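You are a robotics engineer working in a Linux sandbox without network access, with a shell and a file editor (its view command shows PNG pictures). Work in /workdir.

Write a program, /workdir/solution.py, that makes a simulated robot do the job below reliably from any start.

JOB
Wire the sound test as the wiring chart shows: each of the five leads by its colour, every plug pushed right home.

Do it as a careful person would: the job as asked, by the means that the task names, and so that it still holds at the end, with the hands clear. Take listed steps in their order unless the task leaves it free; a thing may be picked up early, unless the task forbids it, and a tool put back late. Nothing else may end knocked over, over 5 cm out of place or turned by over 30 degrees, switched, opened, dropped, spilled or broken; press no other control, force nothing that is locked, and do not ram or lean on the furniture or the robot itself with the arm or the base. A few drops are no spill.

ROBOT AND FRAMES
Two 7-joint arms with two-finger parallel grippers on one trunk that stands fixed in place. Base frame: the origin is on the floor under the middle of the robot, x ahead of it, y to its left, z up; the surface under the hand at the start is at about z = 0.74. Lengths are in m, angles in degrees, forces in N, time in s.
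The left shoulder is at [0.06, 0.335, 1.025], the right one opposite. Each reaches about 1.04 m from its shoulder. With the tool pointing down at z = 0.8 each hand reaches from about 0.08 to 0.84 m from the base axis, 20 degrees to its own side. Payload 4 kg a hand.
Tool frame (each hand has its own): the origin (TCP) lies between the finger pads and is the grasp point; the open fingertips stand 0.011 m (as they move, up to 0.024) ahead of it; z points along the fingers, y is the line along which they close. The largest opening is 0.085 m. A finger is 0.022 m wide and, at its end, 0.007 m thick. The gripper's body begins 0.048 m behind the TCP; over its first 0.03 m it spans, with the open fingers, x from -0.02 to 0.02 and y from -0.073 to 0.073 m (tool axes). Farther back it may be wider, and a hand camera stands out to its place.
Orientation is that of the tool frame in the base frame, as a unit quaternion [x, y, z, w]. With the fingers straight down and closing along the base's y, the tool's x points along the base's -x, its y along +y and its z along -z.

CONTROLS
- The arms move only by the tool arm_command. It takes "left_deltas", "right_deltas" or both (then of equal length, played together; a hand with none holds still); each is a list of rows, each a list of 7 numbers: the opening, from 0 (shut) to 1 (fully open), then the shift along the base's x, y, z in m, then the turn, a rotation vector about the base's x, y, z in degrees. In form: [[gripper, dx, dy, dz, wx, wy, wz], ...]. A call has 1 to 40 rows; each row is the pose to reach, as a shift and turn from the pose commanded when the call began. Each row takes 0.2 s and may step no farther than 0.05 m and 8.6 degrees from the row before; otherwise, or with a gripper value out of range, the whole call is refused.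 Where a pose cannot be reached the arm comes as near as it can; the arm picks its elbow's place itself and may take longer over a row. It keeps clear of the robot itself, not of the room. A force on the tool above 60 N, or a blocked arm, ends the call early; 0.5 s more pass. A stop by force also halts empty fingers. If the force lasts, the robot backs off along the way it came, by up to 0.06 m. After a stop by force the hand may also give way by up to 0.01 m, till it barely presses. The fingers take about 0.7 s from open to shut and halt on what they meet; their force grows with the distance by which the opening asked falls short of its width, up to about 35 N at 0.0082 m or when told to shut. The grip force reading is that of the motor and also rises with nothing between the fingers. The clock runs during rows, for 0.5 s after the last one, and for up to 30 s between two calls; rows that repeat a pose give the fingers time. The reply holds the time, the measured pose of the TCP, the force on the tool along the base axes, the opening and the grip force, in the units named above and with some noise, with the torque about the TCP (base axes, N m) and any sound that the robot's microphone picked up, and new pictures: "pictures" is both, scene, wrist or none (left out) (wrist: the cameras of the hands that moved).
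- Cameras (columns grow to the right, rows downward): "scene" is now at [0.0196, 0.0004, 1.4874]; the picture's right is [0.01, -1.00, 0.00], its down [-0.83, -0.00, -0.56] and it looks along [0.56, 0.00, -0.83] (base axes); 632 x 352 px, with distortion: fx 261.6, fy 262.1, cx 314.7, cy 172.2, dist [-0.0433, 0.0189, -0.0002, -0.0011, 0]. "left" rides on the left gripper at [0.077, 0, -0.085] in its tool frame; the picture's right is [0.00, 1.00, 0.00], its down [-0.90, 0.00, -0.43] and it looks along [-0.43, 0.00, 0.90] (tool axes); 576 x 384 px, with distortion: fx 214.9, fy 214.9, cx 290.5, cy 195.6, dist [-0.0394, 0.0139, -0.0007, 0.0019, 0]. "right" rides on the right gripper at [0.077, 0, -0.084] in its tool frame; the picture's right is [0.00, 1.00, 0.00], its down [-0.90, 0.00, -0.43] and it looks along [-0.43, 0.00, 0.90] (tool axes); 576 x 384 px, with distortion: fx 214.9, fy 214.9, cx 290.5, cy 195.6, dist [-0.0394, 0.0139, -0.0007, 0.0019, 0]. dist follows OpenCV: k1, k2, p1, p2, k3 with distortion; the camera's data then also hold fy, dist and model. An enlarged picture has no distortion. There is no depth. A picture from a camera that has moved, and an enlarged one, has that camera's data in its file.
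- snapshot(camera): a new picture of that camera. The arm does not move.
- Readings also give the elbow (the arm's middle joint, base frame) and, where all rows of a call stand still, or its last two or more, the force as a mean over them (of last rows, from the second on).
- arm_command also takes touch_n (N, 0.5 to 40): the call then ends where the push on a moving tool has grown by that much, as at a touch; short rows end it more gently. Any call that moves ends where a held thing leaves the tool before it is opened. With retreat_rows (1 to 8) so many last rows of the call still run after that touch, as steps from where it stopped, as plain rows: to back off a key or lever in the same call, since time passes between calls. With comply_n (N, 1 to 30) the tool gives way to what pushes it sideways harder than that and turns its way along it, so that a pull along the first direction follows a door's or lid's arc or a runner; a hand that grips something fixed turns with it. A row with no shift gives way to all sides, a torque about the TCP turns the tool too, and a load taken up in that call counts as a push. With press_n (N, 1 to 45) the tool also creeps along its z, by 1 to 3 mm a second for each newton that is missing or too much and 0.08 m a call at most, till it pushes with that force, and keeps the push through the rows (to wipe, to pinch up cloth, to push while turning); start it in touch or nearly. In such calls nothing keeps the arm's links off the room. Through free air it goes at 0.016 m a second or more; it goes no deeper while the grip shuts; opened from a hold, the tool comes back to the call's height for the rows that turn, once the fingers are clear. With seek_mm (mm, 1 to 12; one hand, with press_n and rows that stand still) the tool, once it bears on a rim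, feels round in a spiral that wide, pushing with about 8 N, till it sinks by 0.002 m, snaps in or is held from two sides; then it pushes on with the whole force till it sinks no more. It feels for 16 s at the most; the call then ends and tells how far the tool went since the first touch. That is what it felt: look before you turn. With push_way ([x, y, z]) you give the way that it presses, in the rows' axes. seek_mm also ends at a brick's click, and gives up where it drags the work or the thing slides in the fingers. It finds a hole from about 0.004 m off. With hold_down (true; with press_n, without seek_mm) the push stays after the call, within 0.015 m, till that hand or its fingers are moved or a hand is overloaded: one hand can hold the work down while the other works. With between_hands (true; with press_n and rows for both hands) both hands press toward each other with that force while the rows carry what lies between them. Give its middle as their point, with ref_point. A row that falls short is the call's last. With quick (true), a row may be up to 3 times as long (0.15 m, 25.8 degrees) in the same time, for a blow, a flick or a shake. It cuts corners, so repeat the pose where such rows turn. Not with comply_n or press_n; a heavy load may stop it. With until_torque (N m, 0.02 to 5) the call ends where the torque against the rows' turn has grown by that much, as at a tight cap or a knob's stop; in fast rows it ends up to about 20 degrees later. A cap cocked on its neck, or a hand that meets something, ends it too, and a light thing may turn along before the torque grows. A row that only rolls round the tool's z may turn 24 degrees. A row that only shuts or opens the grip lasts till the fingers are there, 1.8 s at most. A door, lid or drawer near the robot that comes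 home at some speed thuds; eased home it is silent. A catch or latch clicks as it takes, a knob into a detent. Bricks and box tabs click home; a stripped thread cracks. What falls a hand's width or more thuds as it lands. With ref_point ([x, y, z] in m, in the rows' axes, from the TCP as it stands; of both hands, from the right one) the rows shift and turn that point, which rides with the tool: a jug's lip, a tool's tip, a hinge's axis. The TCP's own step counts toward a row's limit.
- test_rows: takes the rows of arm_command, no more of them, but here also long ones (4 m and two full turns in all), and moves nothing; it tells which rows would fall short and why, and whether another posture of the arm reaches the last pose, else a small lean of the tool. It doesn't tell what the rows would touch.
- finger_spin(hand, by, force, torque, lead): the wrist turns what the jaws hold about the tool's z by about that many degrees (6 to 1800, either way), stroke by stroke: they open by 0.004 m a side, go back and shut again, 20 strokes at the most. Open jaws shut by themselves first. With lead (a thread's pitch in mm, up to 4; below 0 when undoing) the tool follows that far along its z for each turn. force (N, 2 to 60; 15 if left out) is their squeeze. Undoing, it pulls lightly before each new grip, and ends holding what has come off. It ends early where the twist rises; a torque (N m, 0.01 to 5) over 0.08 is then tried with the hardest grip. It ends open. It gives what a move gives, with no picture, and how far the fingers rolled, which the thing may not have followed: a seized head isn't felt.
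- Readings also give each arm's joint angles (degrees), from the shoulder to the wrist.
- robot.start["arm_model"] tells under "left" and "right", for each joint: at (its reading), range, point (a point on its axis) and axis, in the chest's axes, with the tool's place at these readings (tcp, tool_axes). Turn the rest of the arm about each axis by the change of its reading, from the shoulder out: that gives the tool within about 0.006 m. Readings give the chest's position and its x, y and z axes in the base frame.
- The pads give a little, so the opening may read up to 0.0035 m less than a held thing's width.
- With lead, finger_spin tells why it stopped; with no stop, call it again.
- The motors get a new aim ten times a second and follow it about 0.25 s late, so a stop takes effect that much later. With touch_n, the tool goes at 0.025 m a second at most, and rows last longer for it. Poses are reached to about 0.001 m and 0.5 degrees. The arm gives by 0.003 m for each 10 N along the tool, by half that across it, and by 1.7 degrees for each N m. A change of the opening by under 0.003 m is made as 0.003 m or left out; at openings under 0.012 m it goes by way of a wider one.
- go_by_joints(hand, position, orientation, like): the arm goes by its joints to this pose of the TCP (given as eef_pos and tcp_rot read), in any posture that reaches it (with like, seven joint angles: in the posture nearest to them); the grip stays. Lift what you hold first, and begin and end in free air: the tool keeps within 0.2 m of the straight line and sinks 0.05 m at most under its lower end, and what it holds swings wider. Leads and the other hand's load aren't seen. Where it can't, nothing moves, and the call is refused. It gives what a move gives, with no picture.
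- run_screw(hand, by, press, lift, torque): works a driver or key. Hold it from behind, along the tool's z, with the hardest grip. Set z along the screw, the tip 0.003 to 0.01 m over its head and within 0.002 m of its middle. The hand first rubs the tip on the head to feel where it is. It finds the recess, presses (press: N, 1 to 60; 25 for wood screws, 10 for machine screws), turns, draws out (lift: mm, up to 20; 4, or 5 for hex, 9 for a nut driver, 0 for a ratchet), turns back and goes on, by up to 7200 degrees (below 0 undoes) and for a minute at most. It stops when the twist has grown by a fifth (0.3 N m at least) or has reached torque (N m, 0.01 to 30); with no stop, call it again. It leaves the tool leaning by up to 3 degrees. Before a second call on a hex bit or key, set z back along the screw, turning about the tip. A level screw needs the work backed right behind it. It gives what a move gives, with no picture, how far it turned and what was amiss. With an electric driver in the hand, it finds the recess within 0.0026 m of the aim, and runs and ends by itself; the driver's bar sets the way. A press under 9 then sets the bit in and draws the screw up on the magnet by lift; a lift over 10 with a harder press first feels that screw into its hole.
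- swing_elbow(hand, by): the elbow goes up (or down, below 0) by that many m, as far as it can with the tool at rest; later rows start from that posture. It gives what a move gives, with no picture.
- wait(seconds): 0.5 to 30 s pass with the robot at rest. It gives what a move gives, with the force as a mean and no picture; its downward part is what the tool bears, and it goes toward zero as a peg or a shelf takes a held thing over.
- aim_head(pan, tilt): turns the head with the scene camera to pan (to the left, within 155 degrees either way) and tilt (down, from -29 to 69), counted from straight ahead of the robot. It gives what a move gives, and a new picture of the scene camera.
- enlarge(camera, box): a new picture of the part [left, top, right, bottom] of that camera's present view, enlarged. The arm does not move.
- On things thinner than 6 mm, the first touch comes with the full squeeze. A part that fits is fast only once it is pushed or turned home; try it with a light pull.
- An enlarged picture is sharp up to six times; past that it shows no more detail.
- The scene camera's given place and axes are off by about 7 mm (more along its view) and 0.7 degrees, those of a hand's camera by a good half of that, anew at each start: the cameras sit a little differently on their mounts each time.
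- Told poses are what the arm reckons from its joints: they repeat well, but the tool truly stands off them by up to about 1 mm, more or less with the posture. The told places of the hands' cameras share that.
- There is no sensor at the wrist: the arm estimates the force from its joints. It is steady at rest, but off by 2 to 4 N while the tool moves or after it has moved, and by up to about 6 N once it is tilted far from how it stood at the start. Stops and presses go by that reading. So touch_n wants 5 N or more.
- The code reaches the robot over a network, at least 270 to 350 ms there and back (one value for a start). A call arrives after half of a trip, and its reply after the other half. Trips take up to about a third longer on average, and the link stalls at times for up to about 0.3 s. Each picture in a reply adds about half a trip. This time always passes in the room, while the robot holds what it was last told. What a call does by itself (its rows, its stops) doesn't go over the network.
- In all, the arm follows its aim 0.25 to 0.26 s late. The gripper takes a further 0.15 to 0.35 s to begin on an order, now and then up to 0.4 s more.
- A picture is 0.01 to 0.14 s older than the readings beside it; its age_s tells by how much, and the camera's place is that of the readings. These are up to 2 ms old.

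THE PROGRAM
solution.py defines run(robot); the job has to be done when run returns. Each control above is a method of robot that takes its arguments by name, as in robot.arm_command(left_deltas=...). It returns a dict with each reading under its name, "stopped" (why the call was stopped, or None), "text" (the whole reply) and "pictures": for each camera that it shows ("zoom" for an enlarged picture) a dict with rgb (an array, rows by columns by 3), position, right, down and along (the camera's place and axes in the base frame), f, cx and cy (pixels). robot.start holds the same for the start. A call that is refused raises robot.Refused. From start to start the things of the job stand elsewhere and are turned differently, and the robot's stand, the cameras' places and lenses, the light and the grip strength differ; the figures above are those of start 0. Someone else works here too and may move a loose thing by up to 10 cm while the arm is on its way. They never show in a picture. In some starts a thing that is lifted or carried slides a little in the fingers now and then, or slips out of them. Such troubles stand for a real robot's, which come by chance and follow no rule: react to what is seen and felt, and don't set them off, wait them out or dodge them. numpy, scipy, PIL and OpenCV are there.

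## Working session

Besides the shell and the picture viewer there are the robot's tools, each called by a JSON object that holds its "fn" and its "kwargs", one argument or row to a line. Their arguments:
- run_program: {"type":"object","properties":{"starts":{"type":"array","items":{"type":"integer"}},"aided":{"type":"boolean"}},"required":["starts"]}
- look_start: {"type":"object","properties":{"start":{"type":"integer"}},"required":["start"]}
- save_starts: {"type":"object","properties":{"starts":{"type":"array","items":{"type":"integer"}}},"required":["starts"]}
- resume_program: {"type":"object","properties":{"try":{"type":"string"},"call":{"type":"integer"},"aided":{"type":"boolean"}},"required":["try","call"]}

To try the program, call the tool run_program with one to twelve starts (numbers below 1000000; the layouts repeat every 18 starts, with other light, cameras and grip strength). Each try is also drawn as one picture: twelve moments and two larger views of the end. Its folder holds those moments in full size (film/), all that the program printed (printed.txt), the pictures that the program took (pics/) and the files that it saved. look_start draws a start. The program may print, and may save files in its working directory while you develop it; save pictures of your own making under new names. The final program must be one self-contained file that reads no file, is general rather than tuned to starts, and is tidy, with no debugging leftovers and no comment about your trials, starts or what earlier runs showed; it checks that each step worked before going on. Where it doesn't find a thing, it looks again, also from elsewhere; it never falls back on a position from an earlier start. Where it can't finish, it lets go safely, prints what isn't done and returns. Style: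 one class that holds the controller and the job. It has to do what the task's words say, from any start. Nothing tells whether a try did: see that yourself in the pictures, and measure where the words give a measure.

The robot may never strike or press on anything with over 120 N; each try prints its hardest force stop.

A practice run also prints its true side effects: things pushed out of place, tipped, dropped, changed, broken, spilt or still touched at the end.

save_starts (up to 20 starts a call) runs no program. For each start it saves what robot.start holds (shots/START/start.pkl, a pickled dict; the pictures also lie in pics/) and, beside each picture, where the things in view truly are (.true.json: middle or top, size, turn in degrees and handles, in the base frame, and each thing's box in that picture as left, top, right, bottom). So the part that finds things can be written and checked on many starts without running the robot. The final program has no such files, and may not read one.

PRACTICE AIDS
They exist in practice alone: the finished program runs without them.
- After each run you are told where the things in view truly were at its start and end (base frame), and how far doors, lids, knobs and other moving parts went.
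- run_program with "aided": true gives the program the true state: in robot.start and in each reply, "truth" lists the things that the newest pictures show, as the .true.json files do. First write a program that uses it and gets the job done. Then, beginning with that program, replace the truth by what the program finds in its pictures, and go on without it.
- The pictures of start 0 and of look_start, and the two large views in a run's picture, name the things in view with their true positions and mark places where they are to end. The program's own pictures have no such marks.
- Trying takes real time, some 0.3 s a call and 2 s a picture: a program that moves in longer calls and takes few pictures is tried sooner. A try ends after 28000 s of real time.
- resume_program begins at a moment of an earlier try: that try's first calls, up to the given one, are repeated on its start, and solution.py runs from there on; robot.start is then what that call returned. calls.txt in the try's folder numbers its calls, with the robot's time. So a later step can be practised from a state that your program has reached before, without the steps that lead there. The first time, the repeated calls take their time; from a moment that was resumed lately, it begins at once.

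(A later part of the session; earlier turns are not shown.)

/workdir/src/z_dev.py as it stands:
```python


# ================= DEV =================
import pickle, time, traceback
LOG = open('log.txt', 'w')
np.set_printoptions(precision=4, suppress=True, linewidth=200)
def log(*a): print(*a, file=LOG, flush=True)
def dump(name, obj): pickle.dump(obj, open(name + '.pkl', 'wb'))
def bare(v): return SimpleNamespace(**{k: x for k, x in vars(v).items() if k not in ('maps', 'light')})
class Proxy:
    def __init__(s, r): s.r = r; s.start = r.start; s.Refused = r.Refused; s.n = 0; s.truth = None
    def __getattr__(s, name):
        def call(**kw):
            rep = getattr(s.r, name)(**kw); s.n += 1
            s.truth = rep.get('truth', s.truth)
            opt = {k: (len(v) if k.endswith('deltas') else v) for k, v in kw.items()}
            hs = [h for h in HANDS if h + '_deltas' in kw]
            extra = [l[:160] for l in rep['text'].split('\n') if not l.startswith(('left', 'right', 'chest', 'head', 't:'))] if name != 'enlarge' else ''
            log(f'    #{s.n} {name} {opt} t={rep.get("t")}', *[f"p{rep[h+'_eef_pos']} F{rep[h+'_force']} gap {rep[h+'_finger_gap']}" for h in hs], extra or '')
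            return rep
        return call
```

```bash
cd /workdir && ls && cat build.sh && wc -l src/*.py && cat src/a_head.py
```

```text
__pycache__
base.py
build.sh
cam.py
lib1.py
mkstate.py
mont.py
pics
pk.py
runs
shots
solution.py
src
start0
sumlog.py
t_b3.py
t_blk.py
t_cal.py
t_cloud.py
t_crop.py
t_dims.py
t_fit.py
t_hall.py
t_hfit.py
t_hold.py
t_job.py
t_per.py
t_reg.py
t_row.py
t_sv.py
t_tail.py
t_top.py
tmp
#!/bin/bash
cd /workdir
if [ "$1" = final ]; then cat src/a_head.py src/b_job.py > solution.py; else cat src/a_head.py src/b_job.py src/z_dev.py "$@" > solution.py; fi
python3 -m py_compile solution.py && wc -l solution.py
  704 src/a_head.py
  440 src/b_job.py
    7 src/state.py
   50 src/y_dev.py
    7 src/y_exp1.py
   21 src/y_exp2.py
    1 src/y_res.py
   21 src/z_dev.py
 1251 total
"""Wire the sound test: read the chart, then seat each plug in its socket."""
import itertools
from types import SimpleNamespace

import cv2
import numpy as np
from scipy.ndimage import find_objects, gaussian_filter1d, label, map_coordinates
from scipy.optimize import least_squares
from scipy.spatial import cKDTree
from scipy.spatial.transform import Rotation

UP = np.array([0.0, 0.0, 1.0])
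HANDS = ("left", "right")
SIDE = {"left": 1, "right": -1}

# The bench and the instruments (m).
BENCH = 0.74
SOCKET_HEIGHT = 0.04
SOCKET_RADIUS = 0.009
PANEL_HEIGHT = 0.065
SOCKET_ROW = 0.2422 - np.cumsum([0, 0.05, 0.075, 0.05, 0.05, 0.05, 0.072, 0.05, 0.05, 0.083])

# A plug: half its body's length and width, its boot and its pin (m).
HALF_LENGTH = 0.015
HALF_WIDTH = 0.0065
CORNER = 0.0025
BOOT_LENGTH = 0.010
BOOT_RADII = (0.0045, 0.0031)
CORD_RADIUS = 0.002
TRACE_STEP = 0.004
PIN = {"red": 0.016, "black": 0.016, "yellow": 0.014, "blue": 0.014, "green": 0.014}

# A plug from above, as (places along it, places across it, weight): what it fills counts for it, the rest against.
PLUG_PATTERN = (((-0.012, -0.006, 0, 0.006, 0.012), (-0.0048, 0.0048), 0.6),
                ((-0.012, -0.006, 0, 0.006, 0.013), (0,), 0.15),
                ((-0.018, -0.022, -0.026, -0.031, -0.036), (0,), 0.25),
                ((-0.012, -0.004, 0.004, 0.012), (-0.01, 0.01), -0.25),
                ((0.0195,), (-0.005, 0.005), -0.1),
                ((0.021, 0.026, 0.031), (-0.002, 0.002), -0.3),
                ((-0.021, -0.027), (-0.0075, 0.0075), -0.15))

# The leads' colours as (log red/green, log blue/green) against a grey ground.
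CHROMA = {"red": (1.15, -0.1), "yellow": (0.24, -1.35), "green": (-0.85, -0.6), "blue": (-0.42, 0.5)}
COLOURS = tuple(PIN)

# The gripper: how far its shut fingertips reach past the TCP, half a finger's width and its thickness (m).
FINGERTIP = 0.024
FINGER_HALF = 0.011
FINGER_THICK = 0.0073
FULL_OPENING = 0.085

# A finger is thicker farther up: heights over its tip, and how far it stands out from its pad there (m).
FINGER_BACK = ((0.007, 0.012, 0.038, 0.042, 0.070, 0.072), (FINGER_THICK, 0.013, 0.017, 0.032, 0.032, 0.064))

GRASP_PITCH = 10.0
GRASP_GAP = 0.026
HOLDING_PITCH = (2.0, 25.0)

# Places along a plug to take it by: for seating it, and for only drawing it into the open (m).
SEATING_GRIPS = (-0.002, -0.006, 0.002)
DRAWING_GRIPS = (-0.012, 0.010, -0.020, 0.019, -0.028, 0.028)

# Heights for the empty hand's TCP and for a carried plug, and how far beside a cord's way a plug is still free (m).
TRAVEL_HEIGHT = 0.88
CARRY_HEIGHT = BENCH + SOCKET_HEIGHT + 0.028
LANE_MARGIN = 0.022

# Where a hand looks at the sockets from: yaw, pitch, distance, height, and the aim's offset to the hand's own side.
LOOKS_AT_SOCKETS = ((0, 15, 0.10, 0.12, 0.17), (0, 15, 0.06, 0.075, 0.17), (35, 20, 0.11, 0.09, 0.13),
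                    (-35, 5, 0.11, 0.09, 0.05), (0, 25, 0.08, 0.09, 0.0))

# Looks over the bench: the hands' shift from their parking places, and how far out and to the right is searched (m).
OVERLOOKS = (((0, 0, 0), 0.27, -0.42), ((-0.08, -0.1, 0), 0.34, -0.55), ((0.02, 0.08, 0.04), 0.34, -0.55))


# ---------------------------------------------------------------- geometry

def turn(axes, *degrees):
    return Rotation.from_euler(axes, degrees if len(degrees) > 1 else degrees[0], degrees=True).as_matrix()


def heading(yaw):
    return np.array([np.cos(np.radians(yaw)), np.sin(np.radians(yaw)), 0.0])


def yaw_of(vector):
    return float(np.degrees(np.arctan2(vector[1], vector[0])))


def wrap(degrees):
    return (degrees + 180) % 360 - 180


def unit(vectors):
    return vectors / np.linalg.norm(vectors, axis=-1, keepdims=True)


def tool_axes(yaw, pitch):
    """The tool pointing down and leaning by pitch toward the heading yaw, its camera behind it."""
    return turn("ZY", yaw, -pitch) @ np.diag([-1.0, 1.0, -1.0])


# ---------------------------------------------------------------- cameras

def make_view(picture):
    u, _, vt = np.linalg.svd(np.array([picture["right"], picture["down"], picture["along"]], float))
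    return SimpleNamespace(
        rgb=np.asarray(picture["rgb"]), origin=np.array(picture["position"], float), axes=u @ vt,
        focal=np.array([picture["f"], picture.get("fy", picture["f"])], float),
        centre=np.array([picture["cx"], picture["cy"]], float),
        dist=np.array(picture.get("dist", np.zeros(5)), float))


def remounted(view, mount):
    """The view with its camera shifted by mount[:3] and turned by mount[3:], both in its own axes."""
    return SimpleNamespace(**{**vars(view), "origin": view.origin + view.axes.T @ mount[:3],
                              "axes": Rotation.from_rotvec(mount[3:]).as_matrix() @ view.axes})


def project(view, points):
    q = (np.asarray(points, float) - view.origin) @ view.axes.T
    depth = np.maximum(q[..., 2], 1e-3)
    x, y = np.clip(q[..., 0] / depth, -2.5, 2.5), np.clip(q[..., 1] / depth, -2.5, 2.5)
    k1, k2, p1, p2, k3 = view.dist
    r2 = x * x + y * y
    k = 1 + r2 * (k1 + r2 * (k2 + r2 * k3))
    u = x * k + 2 * p1 * x * y + p2 * (r2 + 2 * x * x)
    v = y * k + p1 * (r2 + 2 * y * y) + 2 * p2 * x * y
    return np.stack([u, v], -1) * view.focal + view.centre


def in_picture(view, points):
    uv = project(view, points)
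    return ((uv >= 0) & (uv <= np.array(view.rgb.shape[1::-1]) - 1)).all(-1)


def sample(view, image, points, outside=0.0):
    """The values of a one-channel image of this view where the points appear."""
    uv = project(view, points)
    return map_coordinates(image, [uv[..., 1], uv[..., 0]], order=1, cval=outside, output=np.float32)


def grid(origin, first, second, first_steps, second_steps):
    return origin + np.multiply.outer(first_steps, first)[:, None] + np.multiply.outer(second_steps, second)[None]


# ---------------------------------------------------------------- colours

def add_colour_maps(view, ground):
    """Give the view a map from 0 to 1 for each colour, judged against the grey at the points ground."""
    logs = np.log(cv2.GaussianBlur(view.rgb.astype(np.float32), (0, 0), 0.7) + 6)
    ground = ground.reshape(-1, 3)
    size = int(0.03 * view.focal[0] / ((ground - view.origin) @ view.axes[2]).min()) | 1
    ground = ground[in_picture(view, ground)]
    greys = np.stack([sample(view, logs[..., k], ground) for k in range(3)], -1) if len(ground) else logs.reshape(-1, 3)
    brightness = greys.mean(1)
    logs -= np.median(greys[brightness >= np.percentile(brightness, 35)], 0)
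    a, b = logs[..., 0] - logs[..., 1], logs[..., 2] - logs[..., 1]
    view.maps = {}
    for colour, (ca, cb) in CHROMA.items():
        along, across = (a * ca + b * cb) / (ca * ca + cb * cb), np.abs(a * cb - b * ca) / (ca * ca + cb * cb)
        view.maps[colour] = np.clip((along - np.clip(2 * across - 0.6 * along, 0, None) - 0.15) / 0.6, 0, 1)
    light = logs.max(2)
    ground_light = cv2.morphologyEx(np.minimum(light, 0.1), cv2.MORPH_CLOSE, np.ones((size, size), np.uint8))
    dark = np.clip((ground_light - light - 0.3) / 0.4, 0, 1)
    view.maps["black"] = dark * np.clip((0.45 - np.hypot(a, b)) / 0.2, 0, 1)
    view.light = light
    return view


def filled(views, points):
    """For each colour, from 0 to 1, how surely three views show it at the points; in one, another may hide it."""
    shown = np.array([[sample(view, view.maps[colour], points, 1.0) for colour in COLOURS] for view in views])
    return np.minimum(np.median(shown, 0), shown.max(1).min(0)) * (sum(in_picture(v, points) for v in views) > 1)


def carve(views, layers):
    """The points of the layers that leads fill, and the index of the colour of each."""
    anything = [np.max(list(view.maps.values()), 0) for view in views]
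    kept = []
    for points in layers:
        points = points.reshape(-1, 3)
        for view, image in zip(views, anything):
            points = points[sample(view, image, points, 1.0) > 0.4]
        kept.append(points)
    points = np.vstack(kept)
    shares = filled(views, points)
    # Shadows are black too, so black counts only where every view shows it.
    shares[COLOURS.index("black")] = np.min([sample(view, view.maps["black"], points, 1.0) for view in views], 0)
    shares *= sum(in_picture(view, points) for view in views) > 1
    sure = shares.max(0) > 0.4
    points, colours = points[sure], shares.argmax(0)[sure]
    # Lines of sight to different cords also cross in thin air: a raised point counts only if a view needs it.
    needed = points[:, 2] < BENCH + 0.02
    for view in views:
        inside = in_picture(view, points)
        u, v = project(view, points[inside]).round().astype(int).T
        lowest = np.full(view.rgb.shape[:2], np.inf, np.float32)
        np.minimum.at(lowest, (v, u), points[inside, 2])
        needed[inside] |= cv2.erode(lowest, np.ones((5, 5), np.uint8))[v, u] > points[inside, 2] - 0.016
    return points[needed], colours[needed]


def in_long_pieces(points):
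    """Which points hang together in pieces long enough to be cord."""
    if not len(points):
        return np.zeros(0, bool)
    cells = tuple(((points - points.min(0)) / 0.004).astype(int).T)
    space = np.zeros(np.max(cells, 1) + 1, bool)
    space[cells] = True
    pieces = label(space, np.ones((3, 3, 3)))[0]
    long = np.array([max(side.stop - side.start for side in box) > 10 for box in find_objects(pieces)])
    return long[pieces[cells] - 1]


def trace_cord(points, start, direction):
    """Follow a cord through its points from start on, across short gaps; gives places along it, TRACE_STEP apart."""
    places = [start]
    while len(places) * TRACE_STEP < 0.16:
        distances = np.linalg.norm(points - places[-1], axis=1)
        in_line = (points - places[-1]) @ direction / (distances + 1e-9)
        for steps in range(2, 13):
            ahead = (np.abs(distances - steps * TRACE_STEP) < 0.003) & (in_line > 0.65)
            if ahead.sum() > 3:
                break
        else:
            break
        way = unit(np.average(points[ahead], 0, np.exp(in_line[ahead] * 4)) - places[-1])
        places += [places[-1] + way * TRACE_STEP * k for k in range(1, steps + 1)]
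        direction = unit(direction + 1.5 * way)
    return np.array(places)


def lies_under(plug, other):
    """Whether the other plug's cord crosses over this one's, so near to both that lifting this one would hoist it."""
    mine, theirs = plug.tail[:int(0.13 / TRACE_STEP)], other.tail
    apart = np.linalg.norm(mine[:, None, :2] - theirs[:, :2], axis=2).min(1)
    if plug.colour == other.colour or apart.min() > 0.004:
        return False
    first = np.argmax(apart <= 0.004)
    crossing = mine[first + apart[first:first + 5].argmin(), :2]
    weights = [(p.lead[np.linalg.norm(p.lead[:, :2] - crossing, axis=1) < 0.004, 2] - BENCH).sum() for p in (plug, other)]
    return weights[1] > weights[0]


# ---------------------------------------------------------------- sockets and chart

def row_points(x, y, yaw):
    return np.array([x, y, BENCH + SOCKET_HEIGHT]) + np.outer(SOCKET_ROW, heading(yaw + 90))


def find_socket_row(view):
    """Search for the ten dark discs; gives (x, y, yaw) of their row, or None."""
    step = 0.002
    xs, ys = np.arange(0.38, 0.9, step), np.arange(-0.64, 0.64, step)
    points = grid(UP * (BENCH + SOCKET_HEIGHT), heading(0), heading(90), xs, ys)
    green = cv2.GaussianBlur(np.log(view.rgb[..., 1].astype(np.float32) + 8), (0, 0), 0.6)
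    inner = np.mean([sample(view, green, points + [0, 0.005 * np.cos(a), 0.005 * np.sin(a)], 9.0)
                     for a in np.arange(6) * np.pi / 3], 0)
    outer = np.min([sample(view, green, points + [0, 0.015 * np.cos(a), -0.017 * np.sin(a)])
                    for a in np.arange(5) * np.pi / 4], 0)
    contrast = np.clip(outer - inner, -0.2, 0.5)
    best, row = 0.27, None
    for yaw in np.arange(-25, 25.1, 0.5):
        shifts = np.outer(SOCKET_ROW, heading(yaw + 90)) / step
        score = np.mean([cv2.warpAffine(contrast, np.float32([[1, 0, -dy], [0, 1, -dx]]), contrast.shape[::-1],
                                        borderValue=-0.2) for dx, dy, _ in shifts], 0)
        i, j = np.unravel_index(score.argmax(), score.shape)
        if score[i, j] > best:
            best, row = score[i, j], (xs[i], ys[j], yaw)
    return row


def find_disc(view, guess, left, search):
    """The middle of the socket disc near guess, as a point in the upright plane through guess, or None."""
    if not in_picture(view, grid(guess, left, UP, [-0.012, 0.012], [-0.012, 0.012])).all():
        return None
    step = 0.0004
    half, reach = int((search + 0.015) / step), int(0.0125 / step)
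    steps = np.arange(-half, half + 1) * step
    patch = sample(view, view.rgb[..., 1], grid(guess, UP, left, steps, steps))
    radius = np.hypot(*np.mgrid[-reach:reach + 1, -reach:reach + 1]) * step
    match = cv2.matchTemplate(np.log(patch + 8), np.float32(radius > SOCKET_RADIUS), cv2.TM_CCOEFF_NORMED,
                              mask=np.float32((radius > 0.004) & (radius < 0.0125)))
    _, likeness, _, corner = cv2.minMaxLoc(np.nan_to_num(match, posinf=0, neginf=0))
    middle = np.array(corner, float) + reach
    angles = np.arange(60) * np.pi / 30
    spokes = np.c_[np.cos(angles), np.sin(angles)]
    radii = np.arange(SOCKET_RADIUS - 0.0028, SOCKET_RADIUS + 0.0029, 0.0001) / step
    design = np.c_[np.ones(60), spokes]
    for _ in range(2):
        at = middle + spokes[:, None] * radii[:, None]
        slope = gaussian_filter1d(map_coordinates(patch, [at[..., 1], at[..., 0]], order=1, mode="nearest"),
                                  4, axis=1, order=1, mode="nearest")
        peak = np.clip(slope - 0.5 * slope.max(1, keepdims=True), 0, None) ** 2
        edge = (peak * radii).sum(1) / (peak.sum(1) + 1e-9)
        weight = np.ones(60)
        for _ in range(8):
            circle = np.linalg.lstsq(design * weight[:, None], edge * weight, rcond=None)[0]
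            miss = (edge - design @ circle) * step
            weight = 1 / (1 + (miss / 0.0003) ** 2)
        middle += circle[1:]
    if likeness < 0.75 or (np.abs(miss) < 0.0005).mean() < 0.7:
        return None
    return guess + (middle - half) @ np.array([left, UP]) * step


def fit_mount(views, row, row_known=False):
    """Fit how a camera sits on its mount, and the sockets' places, to the discs in its views.
< truncated lines 358-473 >
...lse None


def plug_edges(colour, middle, yaw, behind=0.045):
    """Points along both upper edges of a level plug, from its pin's tip to this far behind its middle."""
    along = np.arange(HALF_LENGTH + PIN[colour], -behind, -0.001)
    half = np.interp(along, [-HALF_LENGTH - BOOT_LENGTH, -HALF_LENGTH], [CORD_RADIUS, BOOT_RADII[0]])
    half = np.where(np.abs(along) <= HALF_LENGTH, HALF_WIDTH, np.where(along > 0, CORD_RADIUS, half))
    return middle + np.vstack([np.c_[along, half, half], np.c_[along, -half, half]]) @ turn("z", yaw).T


def plug_outline(eye):
    """Points on a plug's outline seen from eye and their outward normals, in the plug's own axes."""
    look = unit(-eye)
    first = unit(np.cross(look, [1.0, 0.01, 0.0]))
    angles = np.linspace(0, 2 * np.pi, 144, endpoint=False)
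    rays = np.outer(np.cos(angles), first) + np.outer(np.sin(angles), np.cross(look, first))
    core = np.array([HALF_LENGTH, HALF_WIDTH, HALF_WIDTH]) - CORNER
    corners = np.array(list(itertools.product((-1, 1), repeat=3))) * core
    balls = (corners[:, None] + CORNER * rays).reshape(-1, 3)
    plane = np.array([first, np.cross(look, first)])

    def flat(points):
        return (points - eye) @ plane.T / ((points - eye) @ look)[:, None]

    hull = balls[cv2.convexHull(np.float32(flat(balls) * 1000), returnPoints=False)[:, 0]]
    hull = np.vstack([hull, hull[:1]])
    run = np.r_[0, np.cumsum(np.linalg.norm(np.diff(hull, axis=0), axis=1))]
    at = np.linspace(0, run[-1], 60, endpoint=False)
    body, ahead, behind = (np.stack([np.interp((at + d) % run[-1], run, hull[:, k]) for k in range(3)], 1)
                           for d in (0, 0.0004, -0.0004))
    normals = unit(np.cross(ahead - behind, body - eye))
    normals *= np.sign((normals * body).sum(1, keepdims=True))
    back = np.linspace(0.001, BOOT_LENGTH + 0.005, 11)
    radii = np.where(back < BOOT_LENGTH, np.interp(back, [0, BOOT_LENGTH], BOOT_RADII), CORD_RADIUS)
    spine = np.outer(-HALF_LENGTH - back, [1, 0, 0])
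    tail = np.vstack([spine + np.outer(radii, first), spine - np.outer(radii, first)])
    beside_body = np.array([cv2.pointPolygonTest(np.float32(flat(hull) * 1000), tuple(map(float, p)), False) < 0
                            for p in flat(tail) * 1000])
    beside_boot = (body[:, 0] > -HALF_LENGTH + CORNER + 1e-4) | (np.abs(body @ first) > BOOT_RADII[0] + 0.0006)
    keep = np.r_[beside_boot, beside_body]
    return np.vstack([body, tail])[keep], np.vstack([normals, np.repeat([first, -first], len(back), 0)])[keep]


def fit_plug(views, colour, middle, axes, spread, reaches=(0.005, 0.003, 0.002, 0.0012, 0.0012)):
    """Fit a plug's outline to the views. spread is how far it may shift along and turn about its axes (m, degrees).

    Gives its middle, its axes and the share of the outline that matches.
    """
    spread = np.array(spread, float)
    scaled = np.zeros(6)

    def pose(values):
        change = values * spread
        return middle + axes @ change[:3], axes @ Rotation.from_rotvec(change[3:], degrees=True).as_matrix()

    for reach in reaches:
        now, frame = pose(scaled)
        edges = []
        for view in views:
            rim, normals = plug_outline(frame.T @ (view.origin - now))
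            points, outward = now + rim @ frame.T, normals @ frame.T
            offsets = np.arange(-reach - 0.0008, reach + 0.00081, 0.0001)
            across = points[:, None] + offsets[:, None] * outward[:, None]
            profile = sample(view, view.maps[colour], across)
            if colour == "black":
                profile = np.clip(profile.max(1, keepdims=True) * 1.5, 0, 1) * -np.exp(sample(view, view.light, across)) * 1.5
            drop = -gaussian_filter1d(profile, 3, axis=1, order=1, mode="nearest")[:, 8:-8]
            offsets = offsets[8:-8]
            top = (drop * np.exp(-0.5 * (offsets / reach) ** 2)).argmax(1)
            strength = drop[np.arange(len(top)), top]
            peak = np.clip(drop - 0.5 * strength[:, None], 0, None) * (np.abs(offsets - offsets[top, None]) < 0.0008)
            offset = (peak * offsets).sum(1) / (peak.sum(1) + 1e-9)
            edges.append((rim, points + offset[:, None] * outward, outward, np.clip(strength / 0.025, 0, 1)))
        rim, targets, outward, weight = (np.concatenate(column) for column in zip(*edges))

        def misses(values):
            at, frame = pose(values)
            return ((at + rim @ frame.T - targets) * outward).sum(1)

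        def costs(values):
            miss = misses(values) / (reach / 5)
            return np.r_[weight * np.sign(miss) * np.sqrt(np.log1p(miss ** 2)), values]

        scaled = least_squares(costs, scaled, max_nfev=30).x
    return (*pose(scaled), float(((np.abs(misses(scaled)) < 0.0006) * weight).mean()))


def fit_held_plug(view, colour, middle, axes):
    """Fit a plug between the fingers, where it may have slid and turned in their plane."""
    image = -view.light / 0.3 if colour == "black" else view.maps[colour] / 0.7
    slides = np.mgrid[-0.009:0.0091:0.0005, -0.0008:0.0009:0.0004, -0.008:0.0081:0.001].reshape(3, -1).T @ axes.T
    guesses = []
    for tilt in np.arange(-18, 19, 2):
        frame = axes @ turn("y", tilt)
        rim, normals = plug_outline(frame.T @ (view.origin - middle))
        points, outward = middle + slides[:, None] + rim @ frame.T, 0.0005 * normals @ frame.T
        contrast = np.clip(sample(view, image, points - outward) - sample(view, image, points + outward), -0.5, 1)
        weights = np.where(np.abs(rim[:, 0]) < HALF_LENGTH - CORNER, 0.6, 1)
        score = contrast @ weights / weights.sum() - 15 * np.linalg.norm(slides, axis=1) - 0.005 * abs(tilt)
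        guesses.append((score.max(), middle + slides[score.argmax()], frame))
    _, middle, axes = max(guesses, key=lambda guess: guess[0])
    return fit_plug([view], colour, middle, axes, (0.001, 0.0004, 0.001, 0.5, 2, 1.0), (0.0012, 0.0012))


# ---------------------------------------------------------------- planning

def lane_gap(start, bend, places):
    """How far places lie beside the way of a cord that leaves a plug at start and curves toward its lead's bend.

    All are given as (out from the panel, to the left).
    """
    run = places[..., 0] - start[..., 0]
    drift = np.clip((run - 0.04) / 0.18, 0, 1) * (bend[1] - start[..., 1])
    beside = np.abs(places[..., 1] - start[..., 1] - drift / 2) - np.abs(drift) / 2
    return np.maximum(beside, -run - 0.04)


def count_in_turn(covers):
    """How many plugs can be seated one after another, if seating plug i covers plug j where covers[i, j]."""
    waiting = np.ones(len(covers), bool)
    while True:
        ready = waiting & ~covers[:, waiting].any(1)
        if not ready.any():
            return int((~waiting).sum())
        waiting &= ~ready


def choose_step(plugs, cords):
    """The plug to take next, and the place to lay it aside at, or None if it is to be seated.

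    A seated plug's cord stands out over the bench, so a plug is seated once no other lies in that lane.
    """

    def gap(plug, places):
        return min(lane_gap(start, bend, places).min() for start, bend in plug.lanes)

    under = np.array([[lies_under(plug, other) for other in plugs] for plug in plugs])
    gaps = np.array([[1.0 if other is plug else gap(plug, other.places) for other in plugs] for plug in plugs]) - under
    failures = np.array([plug.failures for plug in plugs])
    hopeful = failures < failures.min() + 3
    hemmed = np.array([not plug.grasp.seats for plug in plugs])
    merit = np.minimum(gaps.min(1), 0.04) - 0.005 * failures - 3.0 * ~hopeful
    ready = hopeful & ~hemmed & (gaps.min(1) > LANE_MARGIN)
    if ready.any():
        return plugs[np.argmax(np.where(ready, merit, -np.inf))], None
    if (hopeful & hemmed).any():
        return max(itertools.compress(plugs, hopeful & hemmed), key=lambda p: p.grasp.merit - 0.002 * p.failures), None
    best, step = 0.0, (plugs[merit.argmax()], None)
    for i, plug in enumerate(plugs):
        if not hopeful[i] or under[i].any() or plug.moves >= MAX_MOVES:
            continue
        for spot, room in free_spots(plug, plugs, cords):
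            places = spot + np.array([[-0.02, 0], [0, 0], [0.02, 0]])
            after = gaps.copy()
            after[:, i] = [1.0 if other is plug else gap(other, places) for other in plugs] - under[:, i] * 1.0
            seated = count_in_turn(after <= LANE_MARGIN + 0.003)
            if seated:
                sure = count_in_turn(after <= LANE_MARGIN + 0.01)
                way = spot - plug.places[1]
                score = 3 + seated + 0.3 * sure + 20 * room - 8 * np.linalg.norm(way) - 15 * max(way[0], 0)
                if score > best:
                    best, step = score, (plug, spot)
    return step


MAX_MOVES = 2


def free_spots(plug, plugs, cords):
    """The places where the plug could be laid down clear of the others, each with its room to the sides."""
    spots = np.array(list(itertools.product(np.arange(0.065, 0.14, 0.015), np.arange(-0.35, 0.285, 0.005))))
    spots = spots[np.linalg.norm(spots - plug.places[1], axis=1) < 0.15]
    room = np.full(len(spots), 0.04)
    for other in plugs:
        if other is not plug:
            room = np.minimum(room, lane_gap(spots[:, None], plug.bend, other.places).min(1) - 0.005)
    if plug.grasp.entry is None:
        cords = cords[lane_gap(plug.places[1], plug.bend, cords) > 0.012]
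    for k, spot in enumerate(spots):
        near = np.abs(cords[:, 0] - spot[0] + 0.003) < 0.03
        room[k] = np.abs(cords[near, 1] - spot[1]).min(initial=room[k])
    return [(spot, space) for spot, space in zip(spots, room) if space > LANE_MARGIN]


def plan_grasp(plug):
    """How to take a plug.

    Where it is tilted, solid things leave no room at its middle, or grasps there keep failing, it is only to be
    drawn into the open, by its pin, its boot or its cord.
    """
    yaw, edges = reachable_yaw(plug.hand, plug.yaw), plug_edges(plug.colour, plug.middle, plug.yaw)
    grasps = [grasp_at(plug, plug.middle + shift * plug.ahead, yaw, edges, shift in SEATING_GRIPS)
              for shift in (SEATING_GRIPS + DRAWING_GRIPS if plug.level else ())]
    seating = [grasp for grasp in grasps if grasp.seats and grasp.spare > -0.001]
    if seating and plug.failures % 3 != 2:
        return max(seating, key=lambda grasp: min(grasp.spare, 0.004) + min(grasp.room, 0.007))
    grasps = [grasp for grasp in grasps if not grasp.seats]
    for k in range(4, len(plug.tail) - 3, 3):
        away = unit((plug.tail[k + 3] - plug.tail[k - 3]) * [1, 1, 0] + 1e-9)
        yaw = reachable_yaw(plug.hand, SIDE[plug.hand] * ((SIDE[plug.hand] * yaw_of(away) + 58) % 180 - 58))
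        edges = np.vstack([plug.tail[k - 3:k + 4] + side * 0.0035 * np.cross(UP, away) for side in (1, -1)])
        grasp = grasp_at(plug, plug.tail[k], yaw, edges, False)
        grasp.tow, grasp.entry, grasp.merit = 0.05 * away, None, min(grasp.spare, grasp.room, 0.003) - 0.00005 * k
        grasps.append(grasp)
    grasps.sort(key=lambda grasp: -grasp.merit)
    return grasps[plug.failures // 3 % min(4, len(grasps))]


def grasp_at(plug, place, yaw, edges, seats):
    """The grasp round a plug's edges at place. spare is the room left to solid things, room that to cords."""

    def in_way(points):
        along, across, up = ((points - place) @ turn("z", yaw)).T
        chosen = np.abs(along + up * np.tan(np.radians(GRASP_PITCH))) < np.where(up < 0.036, FINGER_HALF, 0.02) + 0.001
        return across[chosen], up[chosen]

    def nearest(across, thickness, skip=0):
        return np.array([np.r_[np.sort((side * across - thickness)[side * across >= 0]), [0.05] * 3][skip] for side in (1, -1)])

    own = in_way(edges)[0]
    least = np.array([own.max(initial=0), -own.min(initial=0)]) + 0.0025
    height = place[2] - BENCH
    tips = max(0.0048, height - HALF_WIDTH) if seats else max(0.0015, height - 0.009)
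    across, up = in_way(plug.solids)
    reached = height + up - tips
    solids = nearest(across[reached > 0], np.interp(reached[reached > 0], *FINGER_BACK) + 0.001)
    across, up = in_way(plug.cords)
    raised = up > (0.001 if seats else tips - height)
    cords = nearest(across[raised], FINGER_THICK + 0.003, 2)
    jaws = np.clip(np.minimum(solids, cords), least, least + 0.004)
    entry = None
    if (cords - least).min() < -0.003:
        offsets = sorted(np.arange(-0.04, 0.041, 0.001), key=abs)
        hits = [(np.abs(across[raised] - offset) < FINGER_THICK + 0.004).sum() for offset in offsets]
        entry = offsets[np.argmin(np.maximum(hits, 2))]
    flat = ~raised & (across < jaws[0] + FINGER_THICK) & (across > -jaws[1] - FINGER_THICK)
    if seats and flat.sum() < 5 and entry is None and (solids - jaws).min() > 0.005:
        tips = max(0.0015, height - HALF_WIDTH)
    spare, room = (solids - least).min(), (cords - least).min()
    return SimpleNamespace(place=place, yaw=yaw, seats=seats, offset=(jaws[0] - jaws[1]) / 2, gap=jaws.sum(), entry=entry,
                           tips=tips, spare=spare, room=room, merit=min(spare, 0.004) + 0.15 * min(room, 0), tow=None)


def is_pinned(plug):
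    """Whether something stands over the plug's front, so that it must be drawn back before it is lifted."""
    along, across, up = ((np.vstack([plug.cords, plug.solids]) - plug.middle) @ turn("z", plug.yaw)).T
    return ((up > 0.001) & (along > 0) & (along < 0.034) & (np.abs(across) < 0.008)).sum() > 3


def way_out(plug, ways):
    """The one of the level shifts that takes a plug farthest into the open."""
    edges = plug_edges(plug.colour, plug.middle, plug.yaw)[:, :2]
    solids = cKDTree(plug.solids[:, :2])
    cords = cKDTree(np.vstack([plug.solids, plug.cords[plug.cords[:, 2] > BENCH + 2 * HALF_WIDTH]])[:, :2])

    def clearance(things, way):
        return min(things.query(edges + way[:2])[0].min(), 0.025)

    return max(ways, key=lambda way: np.mean([clearance(solids, share * way) for share in (0.15, 0.3, 0.6, 1)])
               + 0.4 * clearance(cords, way))


def reachable_yaw(hand, yaw):
    """The heading nearest to yaw that this hand's wrist can take."""
    return SIDE[hand] * float(np.clip(SIDE[hand] * yaw, -42, 105))


def holding_pose(hold, middle, yaw):
    """The tool's pose that brings the held plug's tip to where it is when the plug lies level at middle, heading toward yaw."""
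    axes = tool_axes(yaw, np.clip(np.degrees(np.arctan2(hold.ahead[2], -hold.ahead[0])), *HOLDING_PITCH))
    tip = HALF_LENGTH + PIN[hold.colour]
    return middle + tip * heading(yaw) - axes @ (hold.middle + tip * hold.ahead), axes


def tcp_over(place, yaw, tips):
    """Where the TCP is when the fingers, grasping at the place, keep tips clear of the bench."""
    lean = np.radians(GRASP_PITCH)
    height = BENCH + tips + FINGERTIP * np.cos(lean) + FINGER_HALF * np.sin(lean)
    return np.array([*place[:2], height]) - heading(yaw) * (height - place[2]) * np.tan(lean)
```

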